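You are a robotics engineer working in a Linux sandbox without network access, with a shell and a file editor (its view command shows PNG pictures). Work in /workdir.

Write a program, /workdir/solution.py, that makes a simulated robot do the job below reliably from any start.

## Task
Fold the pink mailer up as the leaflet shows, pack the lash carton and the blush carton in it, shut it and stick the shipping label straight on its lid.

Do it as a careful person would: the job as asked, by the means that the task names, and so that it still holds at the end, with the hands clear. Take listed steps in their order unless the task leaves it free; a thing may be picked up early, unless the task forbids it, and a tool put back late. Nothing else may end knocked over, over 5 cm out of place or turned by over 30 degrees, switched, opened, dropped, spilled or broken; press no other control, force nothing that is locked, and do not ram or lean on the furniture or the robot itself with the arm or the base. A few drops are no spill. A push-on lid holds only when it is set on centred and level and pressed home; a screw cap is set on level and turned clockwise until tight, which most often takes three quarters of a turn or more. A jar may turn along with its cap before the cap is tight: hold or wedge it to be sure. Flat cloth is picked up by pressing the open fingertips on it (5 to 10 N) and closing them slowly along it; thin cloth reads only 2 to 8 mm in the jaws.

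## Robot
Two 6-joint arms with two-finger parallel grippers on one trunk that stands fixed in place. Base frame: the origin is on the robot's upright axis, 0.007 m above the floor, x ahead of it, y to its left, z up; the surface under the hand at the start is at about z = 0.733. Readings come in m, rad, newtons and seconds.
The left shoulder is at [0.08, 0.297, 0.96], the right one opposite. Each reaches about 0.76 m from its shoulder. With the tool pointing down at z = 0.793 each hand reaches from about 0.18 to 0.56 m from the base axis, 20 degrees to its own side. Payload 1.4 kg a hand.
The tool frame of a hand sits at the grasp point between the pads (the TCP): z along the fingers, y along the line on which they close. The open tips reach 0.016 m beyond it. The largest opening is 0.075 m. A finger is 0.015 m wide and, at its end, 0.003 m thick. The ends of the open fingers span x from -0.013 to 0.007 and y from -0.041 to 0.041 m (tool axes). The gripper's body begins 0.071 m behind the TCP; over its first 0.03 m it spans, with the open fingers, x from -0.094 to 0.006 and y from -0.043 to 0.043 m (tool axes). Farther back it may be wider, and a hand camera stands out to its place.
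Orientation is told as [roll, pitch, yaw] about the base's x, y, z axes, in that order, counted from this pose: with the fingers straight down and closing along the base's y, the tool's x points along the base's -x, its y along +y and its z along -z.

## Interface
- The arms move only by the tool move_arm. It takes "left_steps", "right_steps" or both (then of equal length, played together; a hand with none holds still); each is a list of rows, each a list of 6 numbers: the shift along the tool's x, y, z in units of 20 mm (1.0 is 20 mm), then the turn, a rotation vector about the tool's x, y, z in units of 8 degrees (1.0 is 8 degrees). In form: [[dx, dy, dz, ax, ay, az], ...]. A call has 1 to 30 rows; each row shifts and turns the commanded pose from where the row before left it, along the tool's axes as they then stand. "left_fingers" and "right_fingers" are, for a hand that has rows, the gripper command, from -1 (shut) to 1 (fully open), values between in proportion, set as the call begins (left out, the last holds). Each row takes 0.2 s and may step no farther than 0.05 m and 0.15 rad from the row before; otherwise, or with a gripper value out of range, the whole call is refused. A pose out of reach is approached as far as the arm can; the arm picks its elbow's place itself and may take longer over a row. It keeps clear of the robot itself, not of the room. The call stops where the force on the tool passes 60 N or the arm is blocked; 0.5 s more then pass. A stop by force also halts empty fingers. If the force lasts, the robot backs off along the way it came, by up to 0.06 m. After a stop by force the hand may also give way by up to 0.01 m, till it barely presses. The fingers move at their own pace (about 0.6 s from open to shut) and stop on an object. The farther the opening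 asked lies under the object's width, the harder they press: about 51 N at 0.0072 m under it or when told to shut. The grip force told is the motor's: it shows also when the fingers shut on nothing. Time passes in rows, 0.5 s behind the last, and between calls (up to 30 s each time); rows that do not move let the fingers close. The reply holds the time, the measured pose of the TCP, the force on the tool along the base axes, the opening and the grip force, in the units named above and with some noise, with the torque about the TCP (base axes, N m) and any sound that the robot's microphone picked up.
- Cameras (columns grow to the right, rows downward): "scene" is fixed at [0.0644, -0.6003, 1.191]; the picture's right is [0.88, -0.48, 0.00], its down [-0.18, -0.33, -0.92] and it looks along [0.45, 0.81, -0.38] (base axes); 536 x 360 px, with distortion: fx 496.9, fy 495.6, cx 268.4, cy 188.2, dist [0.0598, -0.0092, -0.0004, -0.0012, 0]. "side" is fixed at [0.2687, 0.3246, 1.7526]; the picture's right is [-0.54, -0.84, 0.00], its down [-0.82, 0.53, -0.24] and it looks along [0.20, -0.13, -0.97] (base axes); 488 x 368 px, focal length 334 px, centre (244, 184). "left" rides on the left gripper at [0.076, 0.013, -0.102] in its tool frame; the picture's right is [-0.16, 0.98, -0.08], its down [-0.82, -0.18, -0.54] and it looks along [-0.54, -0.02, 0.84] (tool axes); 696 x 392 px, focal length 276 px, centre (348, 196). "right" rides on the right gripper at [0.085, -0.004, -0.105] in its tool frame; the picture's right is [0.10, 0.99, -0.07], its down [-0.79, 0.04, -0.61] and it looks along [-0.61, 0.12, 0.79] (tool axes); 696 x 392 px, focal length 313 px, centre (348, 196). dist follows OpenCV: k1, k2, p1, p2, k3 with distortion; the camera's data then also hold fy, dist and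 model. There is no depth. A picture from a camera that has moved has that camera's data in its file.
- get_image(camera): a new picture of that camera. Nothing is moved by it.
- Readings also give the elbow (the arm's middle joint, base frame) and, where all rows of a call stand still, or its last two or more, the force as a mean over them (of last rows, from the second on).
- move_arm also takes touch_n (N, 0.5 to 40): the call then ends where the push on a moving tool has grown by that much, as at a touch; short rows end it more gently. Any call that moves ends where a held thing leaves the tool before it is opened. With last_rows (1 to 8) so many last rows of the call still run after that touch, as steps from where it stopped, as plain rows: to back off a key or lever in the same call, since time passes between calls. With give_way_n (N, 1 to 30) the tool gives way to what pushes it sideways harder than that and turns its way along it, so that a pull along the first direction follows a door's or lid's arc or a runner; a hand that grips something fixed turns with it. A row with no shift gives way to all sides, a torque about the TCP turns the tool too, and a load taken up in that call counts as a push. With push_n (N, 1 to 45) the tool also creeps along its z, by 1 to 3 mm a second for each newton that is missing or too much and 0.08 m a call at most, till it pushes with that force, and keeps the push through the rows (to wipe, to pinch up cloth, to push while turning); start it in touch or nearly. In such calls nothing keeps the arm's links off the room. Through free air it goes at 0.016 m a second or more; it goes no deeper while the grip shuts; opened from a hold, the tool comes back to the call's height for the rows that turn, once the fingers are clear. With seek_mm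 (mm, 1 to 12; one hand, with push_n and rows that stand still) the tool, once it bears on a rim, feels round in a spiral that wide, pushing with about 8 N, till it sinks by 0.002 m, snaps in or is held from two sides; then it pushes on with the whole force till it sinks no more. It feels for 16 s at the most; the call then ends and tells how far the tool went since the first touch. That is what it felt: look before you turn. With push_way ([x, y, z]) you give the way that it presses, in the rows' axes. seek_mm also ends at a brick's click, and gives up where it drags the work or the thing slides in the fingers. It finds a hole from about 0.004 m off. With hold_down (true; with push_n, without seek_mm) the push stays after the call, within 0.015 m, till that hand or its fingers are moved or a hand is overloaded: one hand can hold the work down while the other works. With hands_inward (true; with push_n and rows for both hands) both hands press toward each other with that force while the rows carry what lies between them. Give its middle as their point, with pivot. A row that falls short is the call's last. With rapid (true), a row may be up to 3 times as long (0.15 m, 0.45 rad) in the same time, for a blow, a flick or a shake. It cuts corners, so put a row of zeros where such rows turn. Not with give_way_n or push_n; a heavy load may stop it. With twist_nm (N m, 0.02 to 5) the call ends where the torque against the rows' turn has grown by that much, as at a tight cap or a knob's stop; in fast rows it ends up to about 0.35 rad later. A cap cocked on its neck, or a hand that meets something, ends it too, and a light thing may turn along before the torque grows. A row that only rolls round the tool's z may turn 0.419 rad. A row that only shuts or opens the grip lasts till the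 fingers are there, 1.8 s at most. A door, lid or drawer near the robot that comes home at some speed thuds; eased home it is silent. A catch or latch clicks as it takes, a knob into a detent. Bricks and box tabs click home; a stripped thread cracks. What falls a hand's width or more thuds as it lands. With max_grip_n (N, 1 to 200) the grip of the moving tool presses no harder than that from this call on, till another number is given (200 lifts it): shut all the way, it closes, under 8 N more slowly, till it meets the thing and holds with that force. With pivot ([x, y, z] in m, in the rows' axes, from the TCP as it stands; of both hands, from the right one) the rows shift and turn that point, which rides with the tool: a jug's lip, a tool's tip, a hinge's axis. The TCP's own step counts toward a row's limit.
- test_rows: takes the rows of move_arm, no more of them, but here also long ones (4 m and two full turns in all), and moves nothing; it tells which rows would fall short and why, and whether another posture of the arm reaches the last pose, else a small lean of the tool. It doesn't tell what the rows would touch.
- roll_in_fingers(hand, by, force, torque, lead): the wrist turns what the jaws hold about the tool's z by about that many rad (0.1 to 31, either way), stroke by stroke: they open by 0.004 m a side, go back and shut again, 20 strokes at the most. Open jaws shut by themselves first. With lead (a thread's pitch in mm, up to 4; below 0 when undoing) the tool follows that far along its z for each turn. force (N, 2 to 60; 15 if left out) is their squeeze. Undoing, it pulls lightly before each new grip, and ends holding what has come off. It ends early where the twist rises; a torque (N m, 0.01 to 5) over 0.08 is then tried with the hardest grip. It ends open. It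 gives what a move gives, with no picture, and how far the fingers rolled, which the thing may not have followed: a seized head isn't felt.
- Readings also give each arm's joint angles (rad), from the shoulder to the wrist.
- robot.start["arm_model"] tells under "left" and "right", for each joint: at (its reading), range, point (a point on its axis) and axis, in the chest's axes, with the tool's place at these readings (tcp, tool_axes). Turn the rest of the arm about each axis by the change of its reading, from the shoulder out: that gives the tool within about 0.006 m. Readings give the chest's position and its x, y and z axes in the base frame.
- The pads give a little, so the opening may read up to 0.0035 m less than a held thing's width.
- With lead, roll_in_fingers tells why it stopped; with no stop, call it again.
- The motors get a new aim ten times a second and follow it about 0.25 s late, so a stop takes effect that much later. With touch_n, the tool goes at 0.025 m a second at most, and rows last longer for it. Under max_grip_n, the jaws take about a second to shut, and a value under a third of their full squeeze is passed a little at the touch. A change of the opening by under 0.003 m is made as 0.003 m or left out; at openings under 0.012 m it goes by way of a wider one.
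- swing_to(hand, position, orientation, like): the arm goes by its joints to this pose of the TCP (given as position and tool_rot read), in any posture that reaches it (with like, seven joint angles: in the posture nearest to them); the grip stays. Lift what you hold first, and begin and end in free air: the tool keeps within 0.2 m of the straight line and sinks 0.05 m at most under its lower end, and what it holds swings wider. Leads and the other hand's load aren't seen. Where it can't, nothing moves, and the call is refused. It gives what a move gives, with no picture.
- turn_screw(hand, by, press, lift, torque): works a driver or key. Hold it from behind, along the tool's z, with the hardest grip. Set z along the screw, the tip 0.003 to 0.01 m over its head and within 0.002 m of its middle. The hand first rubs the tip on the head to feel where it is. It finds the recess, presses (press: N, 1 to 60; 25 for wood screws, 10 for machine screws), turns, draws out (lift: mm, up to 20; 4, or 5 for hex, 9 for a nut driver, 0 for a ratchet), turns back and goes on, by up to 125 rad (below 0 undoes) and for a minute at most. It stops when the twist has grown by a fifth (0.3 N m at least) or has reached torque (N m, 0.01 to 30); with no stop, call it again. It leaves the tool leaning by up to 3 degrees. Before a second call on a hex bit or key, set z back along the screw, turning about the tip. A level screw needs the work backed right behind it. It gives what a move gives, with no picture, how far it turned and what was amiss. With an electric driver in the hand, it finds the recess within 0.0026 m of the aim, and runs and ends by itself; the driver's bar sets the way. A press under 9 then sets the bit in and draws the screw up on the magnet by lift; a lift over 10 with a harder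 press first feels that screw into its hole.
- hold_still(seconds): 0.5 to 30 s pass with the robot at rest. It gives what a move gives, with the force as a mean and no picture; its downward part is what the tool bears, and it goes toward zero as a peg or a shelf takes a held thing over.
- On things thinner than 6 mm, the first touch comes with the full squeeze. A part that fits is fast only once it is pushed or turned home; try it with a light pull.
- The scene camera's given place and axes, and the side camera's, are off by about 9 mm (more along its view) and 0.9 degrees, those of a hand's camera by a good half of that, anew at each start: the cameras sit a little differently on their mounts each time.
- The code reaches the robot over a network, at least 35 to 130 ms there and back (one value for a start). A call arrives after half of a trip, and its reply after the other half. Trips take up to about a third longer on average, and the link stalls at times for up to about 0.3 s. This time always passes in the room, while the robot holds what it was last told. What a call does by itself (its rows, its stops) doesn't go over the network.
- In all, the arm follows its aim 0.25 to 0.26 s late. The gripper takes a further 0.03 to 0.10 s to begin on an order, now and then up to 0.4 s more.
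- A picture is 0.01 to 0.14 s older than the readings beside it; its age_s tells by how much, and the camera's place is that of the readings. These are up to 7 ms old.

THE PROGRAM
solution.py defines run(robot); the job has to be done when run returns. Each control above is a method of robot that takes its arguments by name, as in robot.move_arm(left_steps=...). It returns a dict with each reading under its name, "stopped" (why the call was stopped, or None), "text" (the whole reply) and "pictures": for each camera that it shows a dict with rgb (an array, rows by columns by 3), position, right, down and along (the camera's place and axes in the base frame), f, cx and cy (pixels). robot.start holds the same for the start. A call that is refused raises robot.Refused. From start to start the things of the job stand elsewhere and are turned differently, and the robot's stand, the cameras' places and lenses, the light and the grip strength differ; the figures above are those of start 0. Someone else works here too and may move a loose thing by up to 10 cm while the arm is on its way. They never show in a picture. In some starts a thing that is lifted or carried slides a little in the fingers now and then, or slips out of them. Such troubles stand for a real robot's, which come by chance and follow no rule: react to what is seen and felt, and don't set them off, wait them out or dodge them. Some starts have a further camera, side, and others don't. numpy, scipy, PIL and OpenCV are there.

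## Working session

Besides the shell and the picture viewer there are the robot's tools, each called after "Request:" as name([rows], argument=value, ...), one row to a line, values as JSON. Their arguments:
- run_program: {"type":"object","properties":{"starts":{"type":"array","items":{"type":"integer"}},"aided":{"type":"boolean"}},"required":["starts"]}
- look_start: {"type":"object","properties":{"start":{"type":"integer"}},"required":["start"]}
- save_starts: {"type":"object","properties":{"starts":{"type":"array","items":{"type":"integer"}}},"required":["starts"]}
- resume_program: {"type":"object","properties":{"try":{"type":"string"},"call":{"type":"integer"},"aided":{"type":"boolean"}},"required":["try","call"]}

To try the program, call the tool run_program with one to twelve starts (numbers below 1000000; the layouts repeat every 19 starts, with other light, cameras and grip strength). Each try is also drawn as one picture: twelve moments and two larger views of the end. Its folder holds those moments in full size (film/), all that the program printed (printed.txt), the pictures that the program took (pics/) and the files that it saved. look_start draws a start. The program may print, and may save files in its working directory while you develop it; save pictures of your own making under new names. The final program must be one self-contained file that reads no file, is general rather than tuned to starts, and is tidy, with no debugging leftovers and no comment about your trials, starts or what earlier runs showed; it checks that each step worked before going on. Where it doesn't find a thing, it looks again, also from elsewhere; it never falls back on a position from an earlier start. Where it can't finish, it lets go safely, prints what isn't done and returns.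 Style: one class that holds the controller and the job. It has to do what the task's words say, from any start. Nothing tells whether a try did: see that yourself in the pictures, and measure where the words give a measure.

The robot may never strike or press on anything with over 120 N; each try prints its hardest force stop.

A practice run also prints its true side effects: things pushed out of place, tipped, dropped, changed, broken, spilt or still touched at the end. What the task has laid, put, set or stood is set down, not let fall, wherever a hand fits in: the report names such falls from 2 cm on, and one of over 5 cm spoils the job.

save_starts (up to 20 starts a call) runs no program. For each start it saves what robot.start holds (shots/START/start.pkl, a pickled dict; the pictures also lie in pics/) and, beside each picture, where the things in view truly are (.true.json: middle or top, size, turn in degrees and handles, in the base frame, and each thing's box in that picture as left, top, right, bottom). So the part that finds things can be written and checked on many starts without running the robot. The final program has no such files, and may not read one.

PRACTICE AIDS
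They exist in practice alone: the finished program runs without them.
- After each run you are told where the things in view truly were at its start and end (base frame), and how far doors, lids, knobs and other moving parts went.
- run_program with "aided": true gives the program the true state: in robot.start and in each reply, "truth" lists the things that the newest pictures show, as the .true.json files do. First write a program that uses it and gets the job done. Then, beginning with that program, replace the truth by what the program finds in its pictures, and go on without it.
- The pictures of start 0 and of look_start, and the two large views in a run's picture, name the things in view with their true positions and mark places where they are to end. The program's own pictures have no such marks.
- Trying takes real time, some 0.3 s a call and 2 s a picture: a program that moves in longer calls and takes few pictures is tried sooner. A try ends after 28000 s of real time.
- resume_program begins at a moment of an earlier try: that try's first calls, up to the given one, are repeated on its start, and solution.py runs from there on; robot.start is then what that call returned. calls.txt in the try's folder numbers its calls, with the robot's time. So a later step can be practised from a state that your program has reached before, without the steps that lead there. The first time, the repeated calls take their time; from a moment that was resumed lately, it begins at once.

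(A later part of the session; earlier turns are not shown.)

```bash
cd /workdir && cat src/b_core.py src/d_plan.py
```

```text
class MailerJob:
    """The controller of both arms and the job that they do."""

    def __init__(self, robot):
        self.robot = robot
        self.reading = robot.start
        self.clicked = False  # whether a click has been heard since a side was begun

        self.aim = {hand: self.read_tool(hand) for hand in SIDE}  # the tool poses last commanded
        self.goal = {hand: (self.aim[hand] @ pose(TIP), SLACK) for hand in SIDE}  # the path points behind them
        self.load = {hand: SLACK for hand in SIDE}  # each hand's own push, without what it meets the other's with
        self.errors = {hand: np.zeros(12) for hand in SIDE}  # each arm's calibration
        self.trim = {hand: np.zeros(6) for hand in SIDE}  # the joints' corrections for friction and weight
        self.adrift = set()  # the hands whose commands a stop has reset
        self.way_back = {}  # the paths on which hands put back what they carry

        pictures = robot.start["pictures"]
        self.mount = {hand: invert(self.aim[hand]) @ camera_pose(pictures[hand]) for hand in SIDE}
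        self.fixed_eye = {name: camera_pose(pictures[name]) for name in pictures if name not in SIDE}
        self.colours = {}  # how the table and the card look to each camera in use
        self.unhidden = {}  # the pixels of the hands' cameras that the open fingers leave free

        self.table = 740.0  # the table's height, measured in the calibration
        self.corner = None  # the frame at the table's near left corner
        self.middle = 0.0  # the y about which the hands look round
        self.box = pose((400, 0, self.table))  # the mailer's frame
        self.held = self.box  # that frame as it was when a hand took the front wall
        self.angles = dict.fromkeys(PANELS, 0.0)
        self.rolled = set()  # the sides that are locked
        self.places = {}  # the mailer's frame for each stage
        self.cartons = {}  # each carton's frame and size
        self.label = None  # the label's frame on its feeder

    # ---------------------------------------------------------------- readings

    def read_tool(self, hand):
        """The tool's pose as the motors read it."""
        rot = Rotation.from_euler("xyz", self.reading[hand + "_tool_rot"]).as_matrix() @ DOWN
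        return pose(1000 * np.asarray(self.reading[hand + "_position"]), rot)

    def read_joints(self, hand):
        """The arm's joint angles as the motors read them."""
        return arm_joints(hand, self.read_tool(hand))[0]

    def tool(self, hand):
        """The tool's pose, corrected for the arm's errors and for how it gives under a push."""
        joints = self.read_joints(hand)
        if self.goal[hand][1].any():
            joints -= GIVE * (arm_joints(hand, self.aim[hand])[0] - self.trim[hand] - joints)
        return true_tool(hand, joints, self.errors[hand])

    def tip(self, hand):
        """The pose of the point midway between the fingertips."""
        return self.tool(hand) @ pose(TIP)

    def opening(self, hand):
        """How far the jaws are open."""
        return 1000 * self.reading[hand + "_gripper_width"]

    def look(self, camera):
        """A view: a new picture with its camera's corrected pose."""
        view = dict(self.robot.get_image(camera=camera)["pictures"][camera], name=camera)
        if camera in SIDE:
            view.update(joints=self.read_joints(camera), eye=self.tool(camera) @ self.mount[camera])
        else:
            view.update(eye=self.fixed_eye[camera])
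        return view

    # ---------------------------------------------------------------- motion

    def motor_joints(self, hand, tip):
        """The joint readings at which the fingertips truly have this pose."""
        wanted = tip @ pose(-TIP)
        target = arm_joints(hand, wanted)[0]
        joints = target
        for _ in range(2):
            joints = joints + target - arm_joints(hand, true_tool(hand, joints, self.errors[hand]))[0]
        return joints

    def command(self, hand, tip, push):
        """The tool pose to ask for, so that the soft arm has its fingertips at tip while they push with push."""
        possible = within_reach(hand, tip, self.read_joints(hand))
        gap = invert(tip) @ possible
        if np.linalg.norm(gap[:3, 3]) > 10 or np.linalg.norm(to_rotvec(gap[:3, :3])) > 0.5:
            raise RuntimeError(f"the {hand} hand can't reach {tip[:3, 3].round()}")
        bent(self, hand, gap)
        joints = self.motor_joints(hand, possible)
        frames = arm_frames(hand, joints)
        strain = joint_torques(frames, tip[:3, 3], *push) * (1 + GIVE) / STIFFNESS
        lead = np.linalg.norm((arm_frames(hand, joints + strain)[6] - frames[6])[:3, 3])
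        joints += self.trim[hand] + strain * MOST_LEAD / max(lead, MOST_LEAD)
        frames = arm_frames(hand, np.clip(joints, LOW + 0.04, HIGH - 0.04))
        for _ in range(2):
            frames[6] = pose((max(0, 3 - body_gap(frames)), 0, 0)) @ frames[6]
        return frames[6]

    def braced(self, hand, tip, push):
        """The path point at which a hand that holds the mailer down meets the other hand's sideways push."""
        here, force = self.goal[hand][0], -0.8 * push[0] * [1, 1, 0]
        twist = np.cross((tip - here)[:3, 3], force) * [0, 0, self.opening(hand) > 1]
        return here, self.load[hand] + [force, twist]

    def move(self, fingers=None, speed=150, squeeze=None, **paths):
        """Takes the hands together through lists of (fingertip pose, push), at most at speed in mm/s.

        A hand that has no list and holds the mailer down pushes back against the other.
        """
        self.load.update({hand: path[-1][1] for hand, path in paths.items()})
        for hand in set(SIDE) - set(paths):
            if self.load[hand][0, 2] < 0.1 - HOLD and self.goal[hand][0][2, 3] < self.table + 60:
                paths[hand] = [self.braced(hand, *point) for point in paths[OTHER[hand]]]
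        stops = {hand: [] for hand in paths}
        for index in range(max(map(len, paths.values()))):
            goals = {hand: path[min(index, len(path) - 1)] for hand, path in paths.items()}
            count = 1
            for hand, (tip, push) in goals.items():
                step = invert(self.goal[hand][0]) @ tip
                count = max(count, np.linalg.norm(step[:3, 3]) / (0.2 * speed),
                            np.linalg.norm(to_rotvec(step[:3, :3])) / 0.125,
                            np.linalg.norm(push[0] - self.goal[hand][1][0]) / 6)
            count = int(np.ceil(count))
            for hand, (tip, push) in goals.items():
                start, load = self.goal[hand]
                stops[hand] += [self.command(hand, on_the_way(hand, start, tip, share), load + (push - load) * share)
                                for share in np.arange(1, count + 1) / count]
                self.goal[hand] = (tip, push)
        options = {hand + "_fingers": width / 37.5 - 1 for hand, width in (fingers or {}).items()}
        self.send(stops, options if squeeze is None else dict(options, max_grip_n=squeeze))

    def go(self, hand, path, width=None, **options):
        """Takes one hand through path points, its jaws going to a width as it sets out."""
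        self.move(fingers=None if width is None else {hand: width}, **options, **{hand: path})

    def send(self, stops, options):
        """Turns commanded tool poses into rows and plays them; a call that ends as the jaws' load gives way goes on."""
        rows, served = {hand: [] for hand in stops}, []
        for index, aims in enumerate(zip(*stops.values())):
            steps = [invert(self.aim[hand]) @ aim for hand, aim in zip(stops, aims)]
            count = int(max(max(np.linalg.norm(s[:3, 3]) / 48, np.linalg.norm(to_rotvec(s[:3, :3])) / 0.147)
                            for s in steps)) + 1
            served += [index] * count
            for hand, aim, step in zip(stops, aims, steps):
                spin = to_rotvec(step[:3, :3]) / count
                rows[hand] += [np.r_[from_rotvec(-i * spin) @ step[:3, 3] / count / 20, spin / (8 * DEG)].tolist()
                               for i in range(count)]
                self.aim[hand] = aim
        for first in range(0, len(served), 30):
            self.note(self.robot.move_arm(**{h + "_steps": r[first:first + 30] for h, r in rows.items()}, **options))
            row = self.harmless_end({hand: steps[first:] for hand, steps in rows.items()})
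            if row is not None:
                return self.send({hand: aims[served[first + row]:] for hand, aims in stops.items()}, options)
            self.check_call()

    def harmless_end(self, rows):
        """The index of the row at which the last call ended early although it may go on, or None.

        That is so where the jaws' load gave way, and where a hand that stands still has been twisted by the work.
        """
        slip = re.search(r"row (\d+).*left the tool", self.reading["stopped"] or "")
        twist = re.search(r"(\w+) hand out of reach.*row (\d+):.*posture; short by 0.0 m", self.reading["text"])
        if twist and not np.any(np.round(rows[twist[1]][int(twist[2]) - 1], 3)):
            self.aim[twist[1]], self.adrift = self.read_tool(twist[1]), set(SIDE)
            return int(twist[2]) - 1
        return int(slip[1]) - 1 if slip else None

    def wait(self, seconds):
        """Lets time pass while the hands keep their places and pushes."""
        self.note(self.robot.hold_still(seconds=seconds))
        self.check_call()

    def check_call(self):
        """Raises an error if the last call was stopped or fell short; the hands' goals are then where they are."""
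        stopped = self.reading["stopped"]
        hands = [hand for hand in SIDE if stopped or hand + " hand out of reach" in self.reading["text"]]
        for hand in hands:
            self.aim[hand], self.adrift = self.read_tool(hand), set(SIDE)
            self.goal[hand], self.trim[hand], self.load[hand] = (self.tip(hand), SLACK), np.zeros(6), SLACK
        require(not hands, stopped or "a place was out of reach")

    def travel(self, width, points):
        """Takes empty hands to path points in free air, where they drop their corrections and get back in step."""
        self.trim.update({hand: np.zeros(6) for hand in points})
        self.move(fingers=dict.fromkeys(points, width), speed=220, **{hand: [point] for hand, point in points.items()})
        for hand in self.adrift & set(points):
            self.anchor(hand)

    def anchor(self, hand):
        """In free air, brings the arm's own command back in step with the aim; a stop leaves them apart."""
        place, rot = self.aim[hand][:3, 3] / 1000, Rotation.from_matrix(self.aim[hand][:3, :3] @ DOWN).as_euler("xyz")
        with suppress(self.robot.Refused):
            self.note(self.robot.swing_to(hand=hand, position=place.tolist(), orientation=rot.tolist(),
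                                          like=list(self.reading[hand + "_joint angles"])))
            self.adrift.remove(hand)

    def note(self, reply):
        """Takes in a call's reply; a stop has set both arms' commands to where they stood."""
        self.reading = reply
        self.clicked |= "click" in reply["text"]
        if reply["stopped"]:
            self.aim, self.adrift = {hand: self.read_tool(hand) for hand in SIDE}, set(SIDE)

    def settle(self, *hands, within=1.0):
        """In free air, corrects the commands for what friction and weight keep the hands from their goals."""
        for _ in range(3):
            off = [h for h in hands if np.linalg.norm(self.tip(h)[:3, 3] - self.goal[h][0][:3, 3]) > within]
            if not off:
                break
            for hand in off:
                miss = self.motor_joints(hand, self.goal[hand][0]) - self.read_joints(hand)
                self.trim[hand] = np.clip(self.trim[hand] + 0.8 * miss, -0.04, 0.04)
            self.move(**{hand: [self.goal[hand]] for hand in off})


    # ---------------------------------------------------------------- making room

    def feeder_gap(self, balls):
        """How far the nearest of the balls is from the feeder and its label."""
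        return np.inf if self.label is None else block_gap(balls, self.label @ pose((0, 28, -37)), (61, 71, 38))

    def ease(self, hand, *points, feeder=True):
        """How far, roughly in mm, path points stay from the arm's limits, its body and the feeder; 25 is ample."""
        least = 25
        for tip, _ in points:
            joints, room = arm_joints(hand, tip @ pose(-TIP))
            frames = arm_frames(hand, joints)
            least = min(least, 100 * room - 7, body_gap(frames), self.feeder_gap(arm_balls(frames)) if feeder else 25)
        return least

    def plan_places(self):
        """Chooses the mailer's pose for each stage: as far right as the feeder lets it and the right hand be."""
        def first_clear(x, heading, least, most, points, margin):
            """The frame farthest to the right at which points of it keep a margin from the feeder."""
            for y in np.arange(least, most + 1, 10):
                frame = level_pose(x, y, self.table, (heading - 90) * DEG)
                if self.feeder_gap(np.c_[carry(frame, points), np.zeros(len(points))]) > margin:
                    break
            return frame

        depth = np.clip(carry(self.box, OUTLINE)[:, 0].max() - 295, 345, 400)
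        self.places = {"flat": first_clear(depth, 10, max(0, self.middle), 160, OUTLINE, 35),
                       "right": first_clear(420, 0, 50, 220, RIGHT_SWEEP, 26),
                       "left": first_clear(415, 2, 30, 110, [(206, -60, 0), (190, 60, 0)], 42)}
        self.places["lid"] = pose((30, 0, 0)) @ self.places["left"]
        for x in (425, 440, 455):
            self.places["walls"] = first_clear(x, 2, 90, 150, OUTLINE, 50)
            if self.table_margin(carry(self.places["walls"], (-160, -82, 0))) > 25:
                break

    def room_for(self, name, frame, size):
        """How far a carton at a frame is from what the blank will sweep, the other carton and the table's edge."""
        points = carry(frame, [(x, y, 0) * np.r_[size, 0] for x in (-0.5, 0, 0.5) for y in (-0.5, 0.5)])
        other, other_size = self.cartons[OTHER[name]]
        hubs = np.array([carry(place, HUB) for place in (self.box, *self.places.values())])
        return min(np.linalg.norm(points[:, None] - hubs, axis=2).min() - 260, self.table_margin(points) - 10,
                   block_gap(np.c_[points, np.zeros(6)], other, np.r_[other_size / 2, 20]) - 35)

    def on_table(self, hand, place, push=(0, 0, 0)):
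        """The path point for fingers that stand on the table, leaning as far as the arm's reach asks."""
        x, y, _ = place - SHOULDER[hand]
        pitch = np.clip((468 - np.hypot(x, y)) / 4.5, -25, 0)
        return spot(BASE, place, hand_rot(-4 * SIDE[hand], pitch, np.arctan2(y, x) / DEG / 2), push)

    def in_nook(self, hand, nook, facing, poses):
        """The path on which a fingertip goes down by a nook of the blank, bears into it and takes it through poses."""
        seat, out = np.array([*nook[:2], 0]), slant(90, nook[2])
        inward = unit(unit([*facing[:2], 0] - seat) - 0.5 * out)

        def point(frame, off=0, z=0, press=0, squeeze=0, lead=0):
            push = lead + frame[:3, :3] @ (squeeze * inward - [0, 0, press])
            return self.on_table(hand, carry(frame, seat + off * out + [0, 0, z]), push)

        path = [point(poses[0], *step) for step in ((9, 70), (9, 10), (9, 0, 1), (7, 0, 4), (0, 0, 4, 1))]
        path += [point(b, 0, 0, 4, 1, 4 * unit(carry(b, seat) - carry(a, seat))) for a, b in zip(poses, poses[1:])]
        return path + [point(poses[-1], 10, 0, 1, -1), point(poses[-1], 22, 15), point(poses[-1], 22, 70)]

    def plan_stroke(self, target):
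        """The nooks and the poses of the first of the strokes that most surely slide the blank to a pose."""
        @cache
        def footing(hand, x, y):
            """How easily a hand stands on the table at a place."""
            places = [(x, y, self.table + z) for z in (0, 70)]
            ease = self.ease(hand, *(self.on_table(hand, place) for place in places))
            return min(ease, self.table_margin(places) - 16)

        @cache
        def stroke(start, end):
            """The cost, the best nooks and the poses of a stroke between two states (the hub's x and y, the yaw)."""
            shares = np.linspace(0, (1.5, 1.5, 1), 7).clip(0, 1)
            poses = [level_pose(x, y, self.table, yaw) @ pose(-HUB)
                     for x, y, yaw in start + shares * np.subtract(end, start)]
            room = FREE_DEPTH - max(carry(invert(self.corner) @ frame, OUTLINE)[:, 0].max() for frame in poses[2::2])
            options = []
            for pair in NOOKS:
                nooks = sorted(pair, key=lambda nook: -poses[3][1, :2] @ nook[:2])
                seats = np.array([carry(frame, np.multiply(nooks, (1.04, 1.04, 0)))[:, :2] for frame in poses])
                abreast = min(unit(left - right)[1] for left, right in seats[::6])
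                footings = (footing(hand, *seat) for both in seats.round(-1) for hand, seat in zip(SIDE, both))
                ease = -200 if abreast < 0.5 else min(footings)

                # A fingertip that is pushed outward by a stretched arm digs into the table.
                stretch = np.linalg.norm(seats - [SHOULDER[hand][:2] for hand in SIDE], axis=2).clip(505)
                outward = np.diff(stretch, axis=0).clip(0).sum()
                options.append((30 - 20 * abreast + 0.6 * outward + (15 - min(15, ease, room)) ** 2 / 10, nooks))
            return *min(options), poses

        @cache
        def best(state, strokes):
            """The least cost of getting to the final state in so many strokes, and the next state on that way."""
            if state == final or not strokes:
                return 0 if state == final else np.inf, None
            ahead = [other for other in states
                     if other != state and 0 <= np.sign(swing) * (other[2] - state[2]) < 76 * DEG]
            return min((stroke(state, other)[0] + best(other, strokes - 1)[0], other) for other in ahead)

        swing, (x, y, _) = wrap(yaw_of(target) - yaw_of(self.box)), carry(target, HUB)
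        yaws = yaw_of(self.box) + np.linspace(0, swing, int(abs(swing) / (14 * DEG)) + 2)
        now, final = (*carry(self.box, HUB)[:2], yaws[0]), (x, y, yaws[-1])
        states = [(x + farther, y, yaw) for farther in (-30, 0, 30, 60, 90) for yaw in yaws]
        return stroke(now, best(now, 6)[1])[1:]

    def slide_blank(self, target):
        """Takes the flat blank between two fingertips and slides it toward a pose, as far as one stroke goes."""
        (left, right), poses = self.plan_stroke(target)
        paths = {"left": self.in_nook("left", left, right, poses), "right": self.in_nook("right", right, left, poses)}
        self.box = poses[-1]
        self.move(fingers={hand: 0 for hand in SIDE}, speed=200, **{hand: path[:2] for hand, path in paths.items()})
        self.settle(*SIDE, within=2); status(self, "over", *SIDE)
        self.move(speed=100, **{hand: path[2:-3] for hand, path in paths.items()}); status(self, f"slid to {yaw_of(self.box) / DEG + 90:.0f}", *SIDE)

        # A hand that friction has kept back presses more lightly and pushes harder.
        for _ in range(2):
            late = {}
            for hand, (tip, push) in self.goal.items():
                lag = -self.lag(hand)[:2]
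                if lag @ unit(push[0, :2]) > 12:
                    late[hand] = [(tip, push + [(*0.04 * lag, min(1.2, np.linalg.norm(lag) / 25)), (0, 0, 0)])]
            if late:
                self.move(**late); status(self, "slid on", *SIDE)
        self.move(**{hand: path[-3:] for hand, path in paths.items()})

    def bring_blank(self):
        """Slides the flat blank until it lies with its lid away from the robot and its left back ear in reach."""
        target = self.places["flat"]
        for stroke in range(10):
            ahead, aside = (self.box - target)[:2, 3]
            straight = abs(wrap(yaw_of(target) - yaw_of(self.box))) < (6 + stroke) * DEG
            in_reach = carry(self.box, (-147, 88, 0))[0] < 480 + 2 * stroke
            if straight and in_reach and ahead > -15 and -25 < aside < 60:
                return
            self.slide_blank(target)
            self.locate(SIDE)
        raise RuntimeError("the flat mailer could not be slid into place")
```

```bash
cd /workdir && for s in 1007 1018 1024 1026 1020 1013 1008 1012 1025 1022 1014 1009; do echo "-- $s"; H='lbe|lfe|rbe|rfe|lo|ro|lt|rt|li|ri|liw|llw|low|lwt|riw|rlw|row|rwt|bw' ./sh.sh 136_start$s 60 | grep -E "hooked|in17|in25|turn|out|shut"; done
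```

```text
-- 1007
487 hooked l[1 1 -1] w60.2 r[0 1 -1] w46.4 box[-2 2 0] -2 fw=90 l=61 tf=114
490 in17 l[1 -3 -3] w60.2 r[2 2 -1] w0.0 box[-1 3 0] -3 fw=86 l=79 tf=108
491 turn l[-2 -13 2] w59.9 r[1 -11 -4] w0.0 box[-2 -14 0] -0 fw=85 l=82 tf=120
492 out l[-8 -6 -25] w60.2 r[-7 -12 4] w0.0 box[-11 -48 7] 3 tilt6 fw=85 l=89 tf=115
494 shut l[4 2 -2] w60.5 r[2 -2 -6] w0.0 box[-12 -43 0] 1 fw=89 l=90 tf=89
-- 1018
505 hooked l[1 3 3] w59.6 r[1 2 -3] w45.8 box[0 4 0] -2 fw=90 l=57 tf=113
508 in17 l[-1 -3 0] w59.4 r[4 -6 -9] w0.0 box[6 2 0] -8 fw=85 l=85 tf=106
509 turn l[-3 -11 3] w59.5 r[5 -14 -5] w0.0 box[4 -13 0] -4 fw=86 l=84 tf=122
510 out l[3 4 0] w59.6 r[4 -11 -6] w0.0 box[2 -13 0] -2 fw=89 l=92 tf=88
512 shut l[4 4 1] w59.6 r[1 -2 -6] w0.0 box[-0 -11 0] -2 fw=89 l=92 tf=88
-- 1024
472 hooked l[0 0 -2] w60.0 r[0 1 -1] w46.1 box[-1 1 0] -2 fw=89 l=60 tf=115
475 in17 l[-2 -6 -5] w59.8 r[7 -9 -9] w0.0 box[9 -1 0] -12 fw=86 l=87 tf=107
476 turn l[-5 -20 1] w59.5 r[1 -20 -3] w0.0 box[2 -22 0] -2 fw=86 l=84 tf=122
477 out l[-13 -7 -26] w59.8 r[-10 -17 4] w0.0 box[-11 -46 5] 2 tilt5 fw=84 l=91 tf=112
479 shut l[2 1 -1] w60.0 r[0 0 -4] w0.0 box[-2 -15 0] -0 fw=89 l=87 tf=93
-- 1026
493 hooked l[1 0 -1] w59.4 r[-2 1 5] w46.2 box[-2 2 0] -2 fw=90 l=58 tf=114
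496 in17 l[-3 -6 -5] w59.4 r[9 -10 -11] w0.0 box[5 1 0] -10 fw=85 l=89 tf=105
497 turn l[-5 -16 0] w59.4 r[5 -18 -5] w0.0 box[-0 -16 0] -3 fw=85 l=86 tf=122
498 out l[1 -1 -1] w59.4 r[6 -13 0] w0.0 box[-2 -14 0] -2 fw=89 l=90 tf=127
500 shut l[4 -3 -1] w59.4 r[2 -2 0] w0.0 box[-6 -5 0] 2 fw=89 l=84 tf=95
-- 1020
542 hooked l[1 0 -2] w59.9 r[0 1 -3] w46.2 box[-1 -1 0] -1 fw=90 l=59 tf=115
545 in17 l[1 -3 -4] w59.6 r[1 3 2] w0.0 box[-1 -1 0] -2 fw=86 l=74 tf=110
546 in25 l[0 -6 -5] w59.6 r[1 4 -6] w0.0 box[-1 -1 0] -2 fw=84 l=85 tf=103
547 turn l[-1 -16 0] w59.9 r[0 -9 -7] w0.0 box[-3 -17 0] 0 fw=84 l=87 tf=120
548 out l[-4 -6 -9] w60.1 r[-6 -6 1] w0.0 box[-11 -38 0] 2 fw=88 l=87 tf=91
550 shut l[3 0 3] w60.1 r[1 -1 -7] w0.0 box[-11 -38 0] 2 fw=88 l=90 tf=89 BENT{'l': 5}
-- 1013
562 hooked l[2 0 -2] w59.5 r[0 -1 -4] w45.8 box[5 -1 0] -1 fw=90 l=61 tf=116
565 in17 l[1 -2 -3] w59.4 r[5 29 4] w0.0 box[5 -1 0] -1 fw=88 l=65 tf=115
566 in25 l[1 -3 -3] w59.2 r[6 30 0] w0.0 box[5 -1 0] -1 fw=87 l=67 tf=114
567 turn l[-1 -5 0] w59.4 r[2 22 0] w0.0 box[6 -6 0] -1 fw=87 l=76 tf=124
568 out l[4 2 -2] w59.5 r[1 23 -1] w0.0 box[5 -7 0] -1 fw=89 l=91 tf=88
570 shut l[4 2 0] w59.5 r[3 -2 -8] w0.0 box[5 -7 0] -1 fw=89 l=91 tf=88
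-- 1008
542 hooked l[0 1 -1] w59.6 r[-1 0 -5] w46.6 box[2 1 0] -0 fw=90 l=59 tf=116
545 in17 l[-1 -3 -3] w59.2 r[-1 1 3] w0.0 box[2 1 0] -1 fw=86 l=77 tf=108
546 in25 l[-1 -5 -4] w59.2 r[0 2 -10] w0.0 box[2 1 0] -2 fw=84 l=92 tf=98
547 turn l[-2 -14 0] w59.6 r[-1 -7 -6] w0.0 box[1 -12 0] 0 fw=84 l=88 tf=121
548 out l[0 0 -2] w59.6 r[-5 -12 -1] w0.0 box[-5 -22 0] 1 fw=89 l=92 tf=88
550 shut l[0 0 0] w59.6 r[-2 -2 -5] w0.0 box[-5 -22 0] 1 fw=89 l=92 tf=88
-- 1012
647 hooked l[-1 -1 -3] w60.2 r[0 2 0] w45.9 box[-4 4 0] -2 fw=89 l=59 tf=114
650 in17 l[-3 -5 -5] w59.9 r[7 -10 -8] w0.0 box[5 4 0] -11 fw=86 l=86 tf=108
651 turn l[-6 -17 -2] w59.6 r[5 -19 -3] w0.0 box[-0 -15 0] -3 fw=86 l=83 tf=122
652 out l[-14 -4 -26] w59.9 r[-9 -27 9] w0.0 box[-15 -41 6] 2 tilt7 fw=84 l=90 tf=110
654 shut l[0 0 -1] w60.2 r[1 0 -3] w0.0 box[-6 -7 0] 10 fw=89 l=91 tf=88
-- 1025
527 hooked l[-1 1 0] w60.2 r[0 0 -3] w46.0 box[1 2 0] -1 fw=90 l=58 tf=114
530 in17 l[-3 -4 -4] w60.0 r[6 5 -8] w0.0 box[3 2 0] -5 fw=85 l=87 tf=103
531 turn l[-5 -11 -2] w60.2 r[2 -4 -4] w0.0 box[1 -11 0] -2 fw=86 l=85 tf=123
532 out l[0 1 -3] w60.2 r[2 -3 3] w0.0 box[0 -12 0] -3 fw=89 l=88 tf=122
534 shut l[0 1 -2] w60.2 r[2 -3 -8] w0.0 box[3 -8 0] -2 fw=89 l=92 tf=88
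-- 1022
530 hooked l[0 2 -2] w59.5 r[1 1 0] w46.4 box[0 1 0] -2 fw=90 l=60 tf=115
533 in17 l[-3 -5 -6] w59.5 r[5 0 -11] w0.0 box[1 2 0] -5 fw=84 l=92 tf=100
534 turn l[-3 -9 -1] w59.5 r[3 -9 -6] w0.0 box[-0 -11 0] -2 fw=86 l=87 tf=126
535 out l[1 2 -1] w59.5 r[5 -6 0] w0.0 box[-0 -10 0] -2 fw=89 l=90 tf=130
537 shut l[2 1 2] w59.5 r[2 -4 -4] w0.0 box[-0 -10 0] -2 fw=89 l=84 tf=95
-- 1014
514 hooked l[3 1 -2] w60.5 r[0 1 -5] w46.1 box[-2 2 0] -1 fw=90 l=60 tf=115
517 in17 l[3 -2 -4] w60.2 r[2 5 0] w0.0 box[-1 3 0] -2 fw=86 l=77 tf=108
518 in25 l[3 -3 -4] w60.2 r[2 7 -12] w0.0 box[-1 3 0] -2 fw=85 l=92 tf=100
519 turn l[2 -13 0] w60.2 r[-1 -4 -7] w0.0 box[-3 -12 0] 0 fw=85 l=87 tf=121
520 out l[-1 -4 -10] w60.5 r[-6 -6 -3] w0.0 box[-11 -30 0] 2 fw=88 l=92 tf=88
522 shut l[3 1 0] w60.5 r[-4 1 -5] w0.0 box[-10 -30 0] 2 fw=89 l=92 tf=88
-- 1009
552 hooked l[1 1 0] w60.3 r[0 0 -4] w46.2 box[2 -0 0] -0 fw=90 l=58 tf=116
555 in17 l[0 -2 -2] w60.1 r[-2 22 1] w0.0 box[2 -0 0] -1 fw=86 l=68 tf=111
556 in25 l[0 -3 -2] w60.1 r[1 25 -2] w0.0 box[2 -0 0] -1 fw=86 l=69 tf=111
557 turn l[-1 0 2] w60.3 r[3 20 -4] w0.0 box[2 -0 0] -1 fw=86 l=79 tf=124
558 out l[-1 1 -2] w60.3 r[2 22 -3] w0.0 box[2 -0 0] -1 fw=89 l=91 tf=88
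560 shut l[0 2 3] w60.3 r[0 0 -7] w0.0 box[2 -0 0] -1 fw=89 l=91 tf=88
```

```bash
cd /workdir && H='lbe|lfe|rbe|rfe|lo|ro|lt|rt|li|ri|liw|llw|low|lwt|riw|rlw|row|rwt|bw' W=200 ./x.sh 136_start1007 502 999 | head -50; tail -32 runs/136_start1007/calls.txt | head -5; cat runs/136_start1007/printed.txt | tail
```

```text
502 off r[1 -2 -8] w0.0 fw=89 l=92 tf=88
== state 507 shut
 lash [29. 2. 12.] -1 0 blush [-53. 10. 11.] 88 0 shipping [324. 51. 75.] 24 0
on lid False
514 beside l[-2 1 -2] w0.0 r[1 -1 -1] w0.0 fw=90 l=92 tf=88
515 turned l[9 12 4] w0.0 r[-3 -7 1] w0.0 fw=90 l=91 tf=89
526 before 25 13 1 r[0 0 0] w25.7 fw=90 l=91 tf=89
529 grip r[0 1 4] w0.3 fw=90 l=91 tf=89
535 above r[1 0 -2] w0.3 fw=90 l=91 tf=89
slip [0.8 1.3] -0.467035597182497
 lash [27. -10. 12.] -25 0 blush [-44. 31. 11.] 64 0 shipping [-0. 4. 88.] 0 26
 ! 539 809.4 ["right hand out of reach, approached as far as the arm can: row 5 (row 5: the arm would meet the robot's body; short by 0.005 m and 0.0 rad)"]
TROUBLE check_call:629 <lay_label:2018 <stick_label:2157 a place was out of reach
 ! 545 816.9 ["right hand out of reach, approached as far as the arm can: row 1 (row 1: the arm would meet the robot's body; short by 0.02 m and 0.0 rad)"]
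 lash [25. -14. 12.] -34 0 blush [-38. 37. 11.] 55 0 shipping [181. -44. 0.] 7 180
on lid False
TROUBLE find_label:1012 <take_label:1982 <stick_label:2156 the label was not found on its feeder
 lash [3. 33. 12.] -34 0 blush [-61. 85. 11.] 55 0 shipping [158. 4. 0.] 7 180
on lid False
TROUBLE find_label:1012 <take_label:1982 <stick_label:2156 the label was not found on its feeder
 lash [3. 33. 12.] -34 0 blush [-61. 85. 11.] 55 0 shipping [158. 4. 0.] 7 180
on lid False
TROUBLE find_label:1012 <take_label:1982 <stick_label:2156 the label was not found on its feeder
FAILED label
608 886.8 s move_arm
609 888.5 s move_arm
610 889.7 s move_arm
611 889.9 s get_image
612 890.1 s get_image
Trouble while sticking the label on: a place was out of reach.
Trouble while sticking the label on: the label was not found on its feeder.
Trouble while sticking the label on: the label was not found on its feeder.
Trouble while sticking the label on: the label was not found on its feeder.
```

```bash
cd /workdir && cat src/a_head.py
```

```text
"""Folds a roll-end mailer with two arms, packs two cartons in it, shuts it and labels it.

Lengths are in mm, forces in N and angles in rad unless a name or comment says degrees.
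A pose is a 4x4 matrix. The mailer's frame lies on the table under the middle of its floor,
with x toward a side wall, y toward the lid and z up. Its creases' angles are in degrees from flat.
A path point is a pose of the fingertips together with the force and torque that they exert there.
"""
import re
from contextlib import suppress
from functools import cache, partial
from itertools import product

import cv2
import numpy as np
from scipy import ndimage
from scipy.optimize import least_squares, minimize
from scipy.spatial.transform import Rotation

DEG = np.pi / 180
SIDE = {"left": 1, "right": -1}
OTHER = {"left": "right", "right": "left", "lash": "blush", "blush": "lash"}

# The arm: each joint's axis, the link behind it, its range, its motor's stiffness in N mm / rad,
# and how far it gives, unseen by the motor, for each rad that the motor gives.
AXES = (2, 1, 1, 1, 0, 2)
LINKS = np.array([[20, 0, 0], [0, 0, 264], [245, 0, 60], [0, 0, -74], [0, 0, 0], [-44, 0, -166.3]])
LOW = np.array([-2.58, -1.536, -1.536, -3.107, -1.536, -2.059])
HIGH = np.array([2.58, 2.059, 1.483, -0.035, 1.536, 2.059])
SHOULDER = {hand: np.array([60.0, 300 * side, 960]) for hand, side in SIDE.items()}
STIFFNESS = np.array([80, 80, 80, 10, 10, 10]) * 1e3
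GIVE = np.array([0.24, 0.11, 0.04, 0.12, 0.08, 0.1])

DOWN = np.diag([-1.0, 1.0, -1.0])  # the tool's axes with the fingers straight down
TIP = np.array([0.0, 0.0, 16.0])  # the point between the fingertips, in the tool's frame
BASE = np.eye(4)
SLACK = np.zeros((2, 3))  # no force and no torque
HOLD = 12.5  # how hard a hand presses the mailer on the table while the other works
MOST_LEAD = 162  # how far a command may lie beyond the place where the hand presses

# The arm's shape as rows of balls: the frame that carries a row, its first and last ball (x, y, z, radius), its count.
SHAPE = [(frame, np.linspace(first, last, count)) for frame, first, last, count in (
    (6, (0, 0, 10, 6), (-8, 0, -50, 16), 5), (6, (-12, 0, -4, 6), (-79, 0, -55, 10), 5),
    (6, (-85, -35, -67, 11), (-85, 35, -67, 11), 4), (6, (-5, -35, -67, 11), (-5, 35, -67, 11), 4),
    (6, (-45, -33, -67, 13), (-45, 33, -67, 13), 3), (6, (-44, 0, -100, 30), (-44, 0, -166, 33), 4),
    (6, (92, 0, -115, 20), (92, 0, -115, 20), 1), (6, (65, 0, -112, 8), (0, 0, -108, 8), 4),
    (3, (20, 0, -74, 34), (64, 0, -74, 36), 3), (3, (0, -20, 0, 33), (0, 20, 0, 33), 2),
    (2, (0, 0, 40, 45), (205, 0, 60, 35), 6))]

# Poses of the left hand for calibrating on the blank: x, y, height over the table, roll, pitch, yaw.
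SURVEY = ((280, 170, 200, 0, 6, -20), (330, 200, 130, -30, 0, -10), (400, 230, 140, 0, -20, -80),
          (470, 230, 130, 15, 15, -105), (370, 230, 160, -5, 5, -65), (400, 150, 140, -20, -25, 10),
          (300, 160, 130, -10, 18, 25))

# Poses for looking round the table, given in the same way.
ROUNDS = ((400, 380, 200, 0, -25, 0), (270, 400, 195, 0, 8, 20), (420, 200, 200, 0, -30, -20),
          (370, 440, 190, 0, -20, 50), (300, 200, 195, 0, 0, -20))

# The label, how high it lies on its feeder, and the cartons' usual sizes.
LABEL = np.array([(30, -42.5, 0), (30, 42.5, 0), (-30, 42.5, 0), (-30, -42.5, 0)])
FEEDER_HEIGHT = 75
FEEDER_TOP = ((-35, 5), (35, 5), (35, 65), (-35, 65))
CARTONS = {"lash": np.array([96, 45]), "blush": np.array([52, 52])}
CARTON_HEIGHT = 17.5

# The mailer's die cut, the point about which the blank is turned, and how far onto the table it may be slid.
CARD = 2.7
EAR = 52
LID_TOP = 64.2
HALF_OUTLINE = np.array([
    (12, -119.5), (95, -119.5), (95, -117.5), (123, -115.5), (147, -101.5), (147, -62.5), (144, -58),
    (161.3, -58), (161.3, -53.6), (168, -53.6), (229, -51.3), (229, -40), (231.5, -38), (231.5, -20),
    (229, -18), (229, 18), (231.5, 20), (231.5, 38), (229, 40), (229, 51.3), (168, 53.6), (161.3, 53.6),
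    (161.3, 58), (144, 58), (147, 62.5), (147, 101.5), (123, 115.5), (95, 117.5), (91, 119.4), (87.2, 122),
    (98, 124.5), (110, 131.5), (121, 142.5), (131, 155), (140.3, 170), (140.3, 205), (87.2, 222.5),
    (87.2, 229.2), (82, 229.2), (82, 266), (80.5, 273.7), (76.1, 280.1), (69.7, 284.5), (62, 286)])
OUTLINE = np.r_[HALF_OUTLINE, HALF_OUTLINE[::-1] * [-1, 1], [(-9, -113), (-4, -109), (4, -109), (9, -113)]]
OUTLINE = np.c_[OUTLINE, np.full(len(OUTLINE), CARD)]
HUB = np.array([0, 45, 0])
FREE_DEPTH = 460

# Where the right hand passes lower than the feeder's top while it folds its side.
RIGHT_SWEEP = ((300, -125, 0), (335, -34, 0), (320, 56, 0), (275, 175, 0))

# Nooks of the outline that face each other: a fingertip's seat in the one and in the other (x, y, way out in degrees).
NOOKS = [((-114, 124, 166), (114, 124, 14))]
for far_nook in ((154, 65, 45), (114, 124, 14), (89, 230, 37)):
    NOOKS += [((-154, -65, -135), far_nook), ((154, -65, -45), (-far_nook[0], far_nook[1], 180 - far_nook[2]))]

# Its panels: the one it hangs on, the way from there, how far out its crease lies, and its corners on the blank.
PANELS = {
    "floor": (None, (0, 0), 0, [(-98.2, -56.5), (98.2, -56.5), (98.2, 56.5), (-98.2, 56.5)]),
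    "front": ("floor", (0, -1), 56.5, [(95, -56.5), (-95, -56.5), (-95, -119.4), (95, -119.4)]),
    "back": ("floor", (0, 1), 56.5, [(-95, 56.5), (95, 56.5), (95, 119.4), (-95, 119.4)]),
    "lid": ("back", (0, 1), 119.4, [(-87.2, 119.4), (87.2, 119.4), (87.2, 229.2), (-87.2, 229.2)]),
    "tuck": ("lid", (0, 1), 229.2, [(-82, 229.2), (82, 229.2), (82, 270), (76, 281), (66, 286),
                                    (-66, 286), (-76, 281), (-82, 270)]),
    **{f"{side} {name}": (parent.format(side), (-sign, 0), crease, [(-sign * x, y) for x, y in corners])
       for side, sign in SIDE.items() for name, parent, crease, corners in (
           ("front ear", "front", 95, [(95, -59.5), (95, -117.5), (123, -115.5), (147, -101.5), (147, -62.5)]),
           ("back ear", "back", 95, [(95, 59.5), (95, 117.5), (123, 115.5), (147, 101.5), (147, 62.5)]),
           ("outer", "floor", 98.2, [(98.2, -58), (98.2, 58), (161.3, 58), (161.3, -58)]),
           ("top", "{} outer", 161.3, [(161.3, -53.6), (161.3, 53.6), (168, 53.6), (168, -53.6)]),
           ("inner", "{} top", 168, [(168, -53.6), (168, 53.6), (229, 51.3), (229, -51.3)]),
           ("wing", "lid", 87.2, [(87.2, 222.5), (87.2, 122), (98, 124.5), (110, 131.5), (121, 142.5),
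                                  (131, 155), (140.3, 170), (140.3, 205)]))}}

# How far the creases that don't stay within 0 to 100 degrees may be found bent.
SWING = {"ear": (-56, 101), "lid": (-52, 93), "wing": (-12, 113), "tuck": (-12, 113)}


def require(condition, trouble):
    """Ends the present attempt at a stage unless the condition holds."""
    if not condition:
        raise RuntimeError(trouble)


def turn(axis, angle):
    """Rotation matrix about the x, y or z axis (0, 1, 2)."""
    c, s = np.cos(angle), np.sin(angle)
    i, j = (axis + 1) % 3, (axis + 2) % 3
    rot = np.eye(3)
    rot[i, i], rot[i, j], rot[j, i], rot[j, j] = c, -s, s, c
    return rot


def from_rotvec(vec):
    """The rotation matrix of a rotation vector."""
    return cv2.Rodrigues(np.array(vec, float))[0]


def to_rotvec(rot):
    """The rotation vector of a rotation matrix."""
    return Rotation.from_matrix(rot).as_rotvec()


def pose(place=(0, 0, 0), rot=None):
    """The pose given by a place and a rotation matrix."""
    out = np.eye(4)
    out[:3, 3] = place
    if rot is not None:
        out[:3, :3] = rot
    return out


def nudge(six):
    """The small pose given by a shift and a rotation vector."""
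    return pose(six[:3], from_rotvec(six[3:]))


def level_pose(x, y, z, yaw):
    """A pose that is turned about the upright alone."""
    return pose((x, y, z), turn(2, yaw))


def yaw_of(frame):
    """How far a frame is turned about the upright."""
    return np.arctan2(frame[1, 0], frame[0, 0])


def invert(frame):
    """The pose that undoes a pose."""
    return pose(-frame[:3, :3].T @ frame[:3, 3], frame[:3, :3].T)


def carry(frame, points):
    """Where points that are given in a frame lie outside it."""
    return np.asarray(points, float) @ frame[:3, :3].T + frame[:3, 3]


def between(a, b, share):
    """The pose that lies by a share of the straight way from a to b."""
    spin = to_rotvec(a[:3, :3].T @ b[:3, :3])
    return pose(a[:3, 3] + share * (b[:3, 3] - a[:3, 3]), a[:3, :3] @ from_rotvec(share * spin))


def unit(vec):
    """Vectors scaled to the length 1."""
    vec = np.asarray(vec, float)
    return vec / (np.linalg.norm(vec, axis=-1, keepdims=True) + 1e-12)


def wrap(angle, period=2 * np.pi):
    """The angle nearest to zero that differs from an angle by whole periods."""
    return (angle + period / 2) % period - period / 2


def hand_rot(roll, pitch, yaw):
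    """A hand's orientation from angles in degrees, counted from fingers down and closing along y."""
    return turn(2, yaw * DEG) @ turn(1, pitch * DEG) @ turn(0, roll * DEG) @ DOWN


def slant(lean, heading):
    """The direction that leans from straight down toward a heading, both in degrees."""
    return turn(2, heading * DEG) @ [np.sin(lean * DEG), 0, -np.cos(lean * DEG)]


def aimed(along, camera):
    """A hand's orientation from the way its fingers point and the side on which its camera stands."""
    along = unit(along)
    closing = unit(np.cross(along, camera))
    return np.array([np.cross(closing, along), closing, along]).T


def spot(frame, place, rot, push=(0, 0, 0), at=None):
    """A point of a path, given in a frame: the fingertips' pose, and their force and torque for a push at a point."""
    torque = np.zeros(3) if at is None else np.cross(np.subtract(at, place), push)
    return frame @ pose(place, rot), np.array([push, torque]) @ frame[:3, :3].T


def folded(angles):
    """For each panel, the pose that takes it from the flat blank to where the creases' angles (degrees) put it."""
    frames = {"floor": BASE}
    for name, (parent, way, crease, _) in PANELS.items():
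        if parent:
            rot = from_rotvec(np.array([way[1], -way[0], 0]) * angles.get(name, 0) * DEG)
            hinge = np.array([way[0] * crease, way[1] * crease, CARD / 2])
            frames[name] = frames[parent] @ pose(hinge - rot @ hinge, rot)
    return frames


def strip_frame(outer, ridge):
    """The left inner wall's pose for an angle of the outer wall and a bend at the ridge between them."""
    return folded({"left outer": outer, "left top": ridge / 2, "left inner": ridge / 2})["left inner"]


def arm_frames(hand, joints):
    """The frames at the six joints, each turned by its joint, and then the tool's."""
    place, rot, frames = SHOULDER[hand], np.eye(3), []
    for axis, angle, link in zip(AXES, joints, LINKS):
        rot = rot @ turn(axis, angle)
        frames.append(pose(place, rot))
        place = place + rot @ link
    return frames + [pose(place, rot @ DOWN)]


def arm_joints(hand, tool):
    """The joint angles for a tool pose, and how far they are from their limits (below 0: out of reach)."""
    rot = tool[:3, :3] @ DOWN
    wrist = tool[:3, 3] - rot @ LINKS[5] - SHOULDER[hand]
    yaw = np.arctan2(wrist[1], wrist[0])
    rest = turn(2, -yaw) @ rot
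    pitch = np.arctan2(rest[0, 2], rest[2, 2])
    out, up = np.hypot(wrist[0], wrist[1]) - 20 + 74 * np.sin(pitch), wrist[2] + 74 * np.cos(pitch)
    span, upper, fore = np.hypot(out, up), 264, np.hypot(245, 60)
    shoulder = np.arctan2(out, up) - np.arccos(np.clip((upper**2 + span**2 - fore**2) / (2 * upper * span), -1, 1))
    elbow = np.arccos(np.clip((span**2 - upper**2 - fore**2) / (2 * upper * fore), -1, 1)) - np.arctan2(245, 60)
    joints = np.array([yaw, shoulder, elbow, pitch - shoulder - elbow,
                       -np.arcsin(np.clip(rest[1, 2], -1, 1)), np.arctan2(rest[1, 0], rest[1, 1])])
    return joints, min((joints - LOW).min(), (HIGH - joints).min(), (upper + fore - span) / 100)


def on_the_way(hand, a, b, share):
    """A pose between two fingertip poses; a wide turn goes round the way that the arm's joints can."""
    if np.linalg.norm(to_rotvec(a[:3, :3].T @ b[:3, :3])) < 2:
        return between(a, b, share)
    joints = np.mean([arm_joints(hand, tip @ pose(-TIP))[0] for tip in (a, b)], 0)
    middle = pose((a + b)[:3, 3] / 2, arm_frames(hand, joints)[6][:3, :3])
    return between(a, middle, 2 * share) if share < 0.5 else between(middle, b, 2 * share - 1)


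def within_reach(hand, tip, joints):
    """The fingertip pose nearest to tip that the arm can take from these joint angles; orientation yields first."""
    if arm_joints(hand, tip @ pose(-TIP))[1] >= 0.07:
        return tip

    def misfit(x):
        gap = invert(tip) @ arm_frames(hand, x)[6] @ pose(TIP)
        return np.r_[gap[:3, 3], 30 * to_rotvec(gap[:3, :3])]

    low, high = np.r_[LOW[:2] + 0.07, -1.0, LOW[3:] + 0.07], HIGH - 0.07
    fit = least_squares(misfit, np.clip(joints, low + 0.01, high - 0.01), bounds=(low, high), max_nfev=20, ftol=1e-3)
    return arm_frames(hand, fit.x)[6] @ pose(TIP)


def arm_balls(frames):
    """Balls (x, y, z, radius) that fill the hand and the forearm."""
    return np.concatenate([np.c_[carry(frames[index], row[:, :3]), row[:, 3]] for index, row in SHAPE])


def ball_gap(some, others):
    """The least gap between two sets of balls."""
    return (np.linalg.norm(some[:, None, :3] - others[:, :3], axis=2) - some[:, None, 3] - others[:, 3]).min()


def block_gap(balls, frame, half):
    """How far the nearest of the balls is from a block, given by its middle's frame and half its size."""
    beyond = np.abs(carry(invert(frame), balls[:, :3])) - half
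    return (np.linalg.norm(np.maximum(beyond, 0), axis=1) + np.minimum(beyond.max(1), 0) - balls[:, 3]).min()


def body_gap(frames):
    """How far the hand is from where the robot's own guard stops it in front of the shoulders."""
    guard = np.c_[carry(frames[6], [(-32, 0, -67), (82, 0, -120), (-44, 0, -185)]), [93, 45, 45]]
    upper_arm = np.c_[np.linspace(frames[0][:3, 3] - [0, 0, 60], frames[2][:3, 3], 8), np.full(8, 30)]
    return min(block_gap(guard, pose((0, 0, 829)), (138, 440, 21)), ball_gap(guard[:2], upper_arm))


def joint_torques(frames, point, force, torque=None):
    """The torque about each joint of a force and a torque that act at a point of the hand."""
    places = np.array([f[:3, 3] for f in frames[:6]])
    axes = np.array([f[:3, axis] for f, axis in zip(frames, AXES)])
    return np.cross(axes, point - places) @ force + (0 if torque is None else axes @ torque)


def true_tool(hand, joints, errors):
    """The tool's pose, given the joints' zero errors (6), the give of elbow and wrist (3) and a shift (3)."""
    frames = arm_frames(hand, joints)
    sag = joint_torques(frames, carry(frames[6], (-44, 0, -105)), np.array([0, 0, -0.011]))
    tool = arm_frames(hand, joints + errors[:6] + np.r_[0, 0, errors[6:9] * (sag[2:5] - [2.5, 0, 0]), 0])[6]
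    tool[:3, 3] += errors[9:12]
    return tool


def camera_pose(picture):
    """A camera's pose as its picture tells it."""
    u, _, v = np.linalg.svd(np.array([picture["right"], picture["down"], picture["along"]]).T)
    return pose(1000 * np.asarray(picture["position"]), u @ v)


def project(view, points, eye=None):
    """Pixels (column, row) and depths of points in a view."""
    local = carry(invert(view["eye"] if eye is None else eye), points)
    depth = np.maximum(local[..., 2], 1)
    u, v = local[..., 0] / depth, local[..., 1] / depth
    if view.get("dist") is not None:
        k1, k2, p1, p2, k3 = view["dist"]
        r = np.minimum(u * u + v * v, 1)
        gain = 1 + r * (k1 + r * (k2 + r * k3))
        u, v = u * gain + 2 * p1 * u * v + p2 * (r + 2 * u * u), v * gain + p1 * (r + 2 * v * v) + 2 * p2 * u * v
    pixels = np.stack([view["f"] * u + view["cx"] - 0.5, view.get("fy", view["f"]) * v + view["cy"] - 0.5], -1)
    return pixels, local[..., 2]


def in_view(view, pixels, depth, border=3):
    """Which of the projected points lie before the camera and inside its picture."""
    rows, cols = view["rgb"].shape[:2]
    return (depth > 15) & (pixels >= border).all(-1) & (pixels < [cols - 1 - border, rows - 1 - border]).all(-1)


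def sample(image, pixels):
    """Interpolated values of an image at a 2-d array of pixels."""
    pixels = np.clip(pixels, -1e4, 1e4).astype(np.float32)
    return cv2.remap(image, pixels[..., 0], pixels[..., 1], cv2.INTER_LINEAR, borderMode=cv2.BORDER_REPLICATE)


def along_edges(corners, step, shortest=8):
    """Points spread along a closed polygon's longer edges, and the edges' directions there."""
    points, ways = [], []
    for a, b in zip(corners, np.roll(corners, -1, 0)):
        length = np.linalg.norm(b - a)
        if length >= shortest:
            count = max(1, int(length / step))
            points += [a + (b - a) * (i + 0.5) / count for i in range(count)]
            ways += [(b - a) / length] * count
    return np.array(points), np.array(ways)


def on_plane(view, pixels, height):
    """Where the rays through pixels of an undistorted view meet a level plane (x, y)."""
    rays = np.c_[(pixels + 0.5 - [view["cx"], view["cy"]]) / view["f"], np.ones(len(pixels))] @ view["eye"][:3, :3].T
    return view["eye"][:2, 3] + rays[:, :2] * (height - view["eye"][2, 3]) / np.minimum(rays[:, 2:], -0.05)


def match_shape(image, inner, outer, turns=range(0, 360, 4)):
    """Finds where a top view is high in one polygon and low in and around another: x, y, yaw and the mean contrast."""
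    best = (-np.inf,)
    for yaw in np.array(turns) * DEG:
        inside, around = (cv2.fillPoly(np.zeros((141, 141), np.float32), [np.int32(
            (np.array(corners)[:, :2] @ turn(2, yaw)[:2, :2].T / 5 + 70)[:, ::-1] * 16)], 1, shift=4)
            for corners in (inner, outer))
        around = cv2.dilate(around, np.ones((9, 9), np.uint8))
        kernel = inside - 0.5 * around * (1 - inside)
        score = cv2.filter2D(np.float32(image), -1, kernel, borderType=cv2.BORDER_CONSTANT)
        best = max(best, (score.max() / inside.sum(), *np.unravel_index(score.argmax(), score.shape), yaw))
    contrast, row, col, yaw = best
    return 5 * row, 5 * col - 800, yaw, contrast


def log_colour(rgb):
    """A smoothed picture in logs, where light and colour casts are offsets."""
    return np.log(cv2.GaussianBlur(rgb.astype(np.float32), (0, 0), 0.7) + 12)


def log_pink(rgb):
    """How pink each pixel is; neither brightness nor a colour cast changes the differences."""
    return log_colour(rgb) @ np.float32([1, -2, 1])


def strongest_step(image, usable, pixels, normals, reach):
    """Where the image falls most steeply along each normal: offsets in pixels and heights of the steps."""
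    offsets = np.arange(-reach - 3, reach + 3.01, 0.5)
    lines = pixels[:, None] + offsets[None, :, None] * normals[:, None]
    values, good = sample(image, lines), sample(usable.astype(np.float32), lines) > 0.5
    fall = 0.65 * (values[:, 4:-8] - values[:, 8:-4] + values[:, 5:-7] - values[:, 7:-5])
    index = np.arange(len(fall))
    best = (fall * (good[:, 12:] & good[:, :-12])).argmax(1).clip(1, fall.shape[1] - 2)
    before, peak, after = (fall[index, best + i] for i in (-1, 0, 1))
    fine = ((before - after) / (before + after - 2 * peak - 1e-9) / 4).clip(-0.5, 0.5)
    return offsets[6:-6][best] + fine, peak * (good[index, best] & good[index, best + 12])


def follow_edges(views, place, choose, size, reaches):
    """Fits a model to where the views' images fall off across its edges.

    place gives the edges' points for size numbers, each in units of its own doubt; choose gives for them and a view
    the outward normals and which points show. reaches tell, round by round, how far to search, in mm.
    Returns the numbers, and for each point in how many views it fitted and in how many it should have.
    """
    numbers = np.zeros(size)
    for reach in reaches:
        points, matches = place(numbers), []
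        for view in views:
            pixels, depth = project(view, points)
            normals, shown = choose(view, numbers)
            shown = shown & in_view(view, pixels, depth)
            span = int(np.clip(reach * view["f"] / np.median(depth[shown] if shown.any() else 500), 2, 40))
            offset, height = strongest_step(view["image"], view["usable"], pixels, normals, span)
            found = shown & (height > 0.3)
            shown &= sample(np.float32(view["usable"]), pixels[None])[0] > 0.5
            edge = pixels + offset[:, None] * normals
            matches.append((view, found, shown, edge[found], normals[found] / max(0.7, span / 5)))

        def misfits(x):
            moved = place(x)
            return [((project(view, moved[found])[0] - targets) * across).sum(1)
                    for view, found, _, targets, across in matches]

        fit = least_squares(lambda x: np.concatenate(misfits(x) + [x / 2] * 8), numbers, loss="cauchy", max_nfev=8)
        numbers = fit.x
    fitted = np.zeros(len(points))
    for (_, found, *_), misfit in zip(matches, misfits(numbers)):
        fitted[found] += np.abs(misfit) < 3
    return numbers, fitted, sum(shown | found for _, found, shown, *_ in matches)


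def panel_model():
    """The panels' corners (eight each), points along their edges and the points a step on, with their panels."""
    groups = [[], [], []]
    for index, (*_, corners) in enumerate(PANELS.values()):
        points, ways = along_edges(np.array(corners), 12)
        for group, places in zip(groups, ((corners + corners[-1:] * 4)[:8], points, points + 12 * ways)):
            group += [(index, x, y, CARD / 2, 1) for x, y in places]
    return [(np.array(group)[:, 0].astype(int), np.array(group)[:, 1:]) for group in groups]


MODEL = panel_model()

# The middle and half the size of each panel.
EXTENTS = np.array([np.r_[np.max(c, 0) + np.min(c, 0), np.ptp(c, 0) - 2] / 2 for *_, c in PANELS.values()])
```

```bash
cd /workdir && grep -h "before [0-9]" runs/13[3-6]_*/out.txt | sed -E 's/.*before ([0-9]+ -?[0-9]+ -?[0-9]+).*/\1/' | sort | uniq -c; grep -l "turned l" runs/13[0-6]_*/out.txt | head -0; grep -c "beside" runs/136_*/out.txt; grep -h "robot's body" runs/1[23]*/out.txt | sed -E 's/.*\["([a-z]+) hand.*short by ([0-9.]+) m.*/\1 \2/' | sort | uniq -c
```

```text
      1 25 -13 5
      4 25 -13 6
      1 25 -26 -5
      1 25 -26 -6
      1 25 0 6
      2 25 0 7
      4 25 0 8
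      1 25 13 1
      1 25 39 1
      1 30 -13 5
      1 30 -26 3
      1 30 0 7
      1 35 -26 2
      1 35 0 3
      1 35 0 5
      3 35 0 6
      4 40 -13 3
      4 50 -39 -3
runs/136_start1007/out.txt:1
runs/136_start1008/out.txt:0
runs/136_start1009/out.txt:0
runs/136_start1012/out.txt:0
runs/136_start1013/out.txt:1
runs/136_start1014/out.txt:0
runs/136_start1018/out.txt:0
runs/136_start1020/out.txt:0
runs/136_start1022/out.txt:0
runs/136_start1024/out.txt:0
runs/136_start1025/out.txt:0
runs/136_start1026/out.txt:0
      1 right 0.005
      1 right 0.02
```

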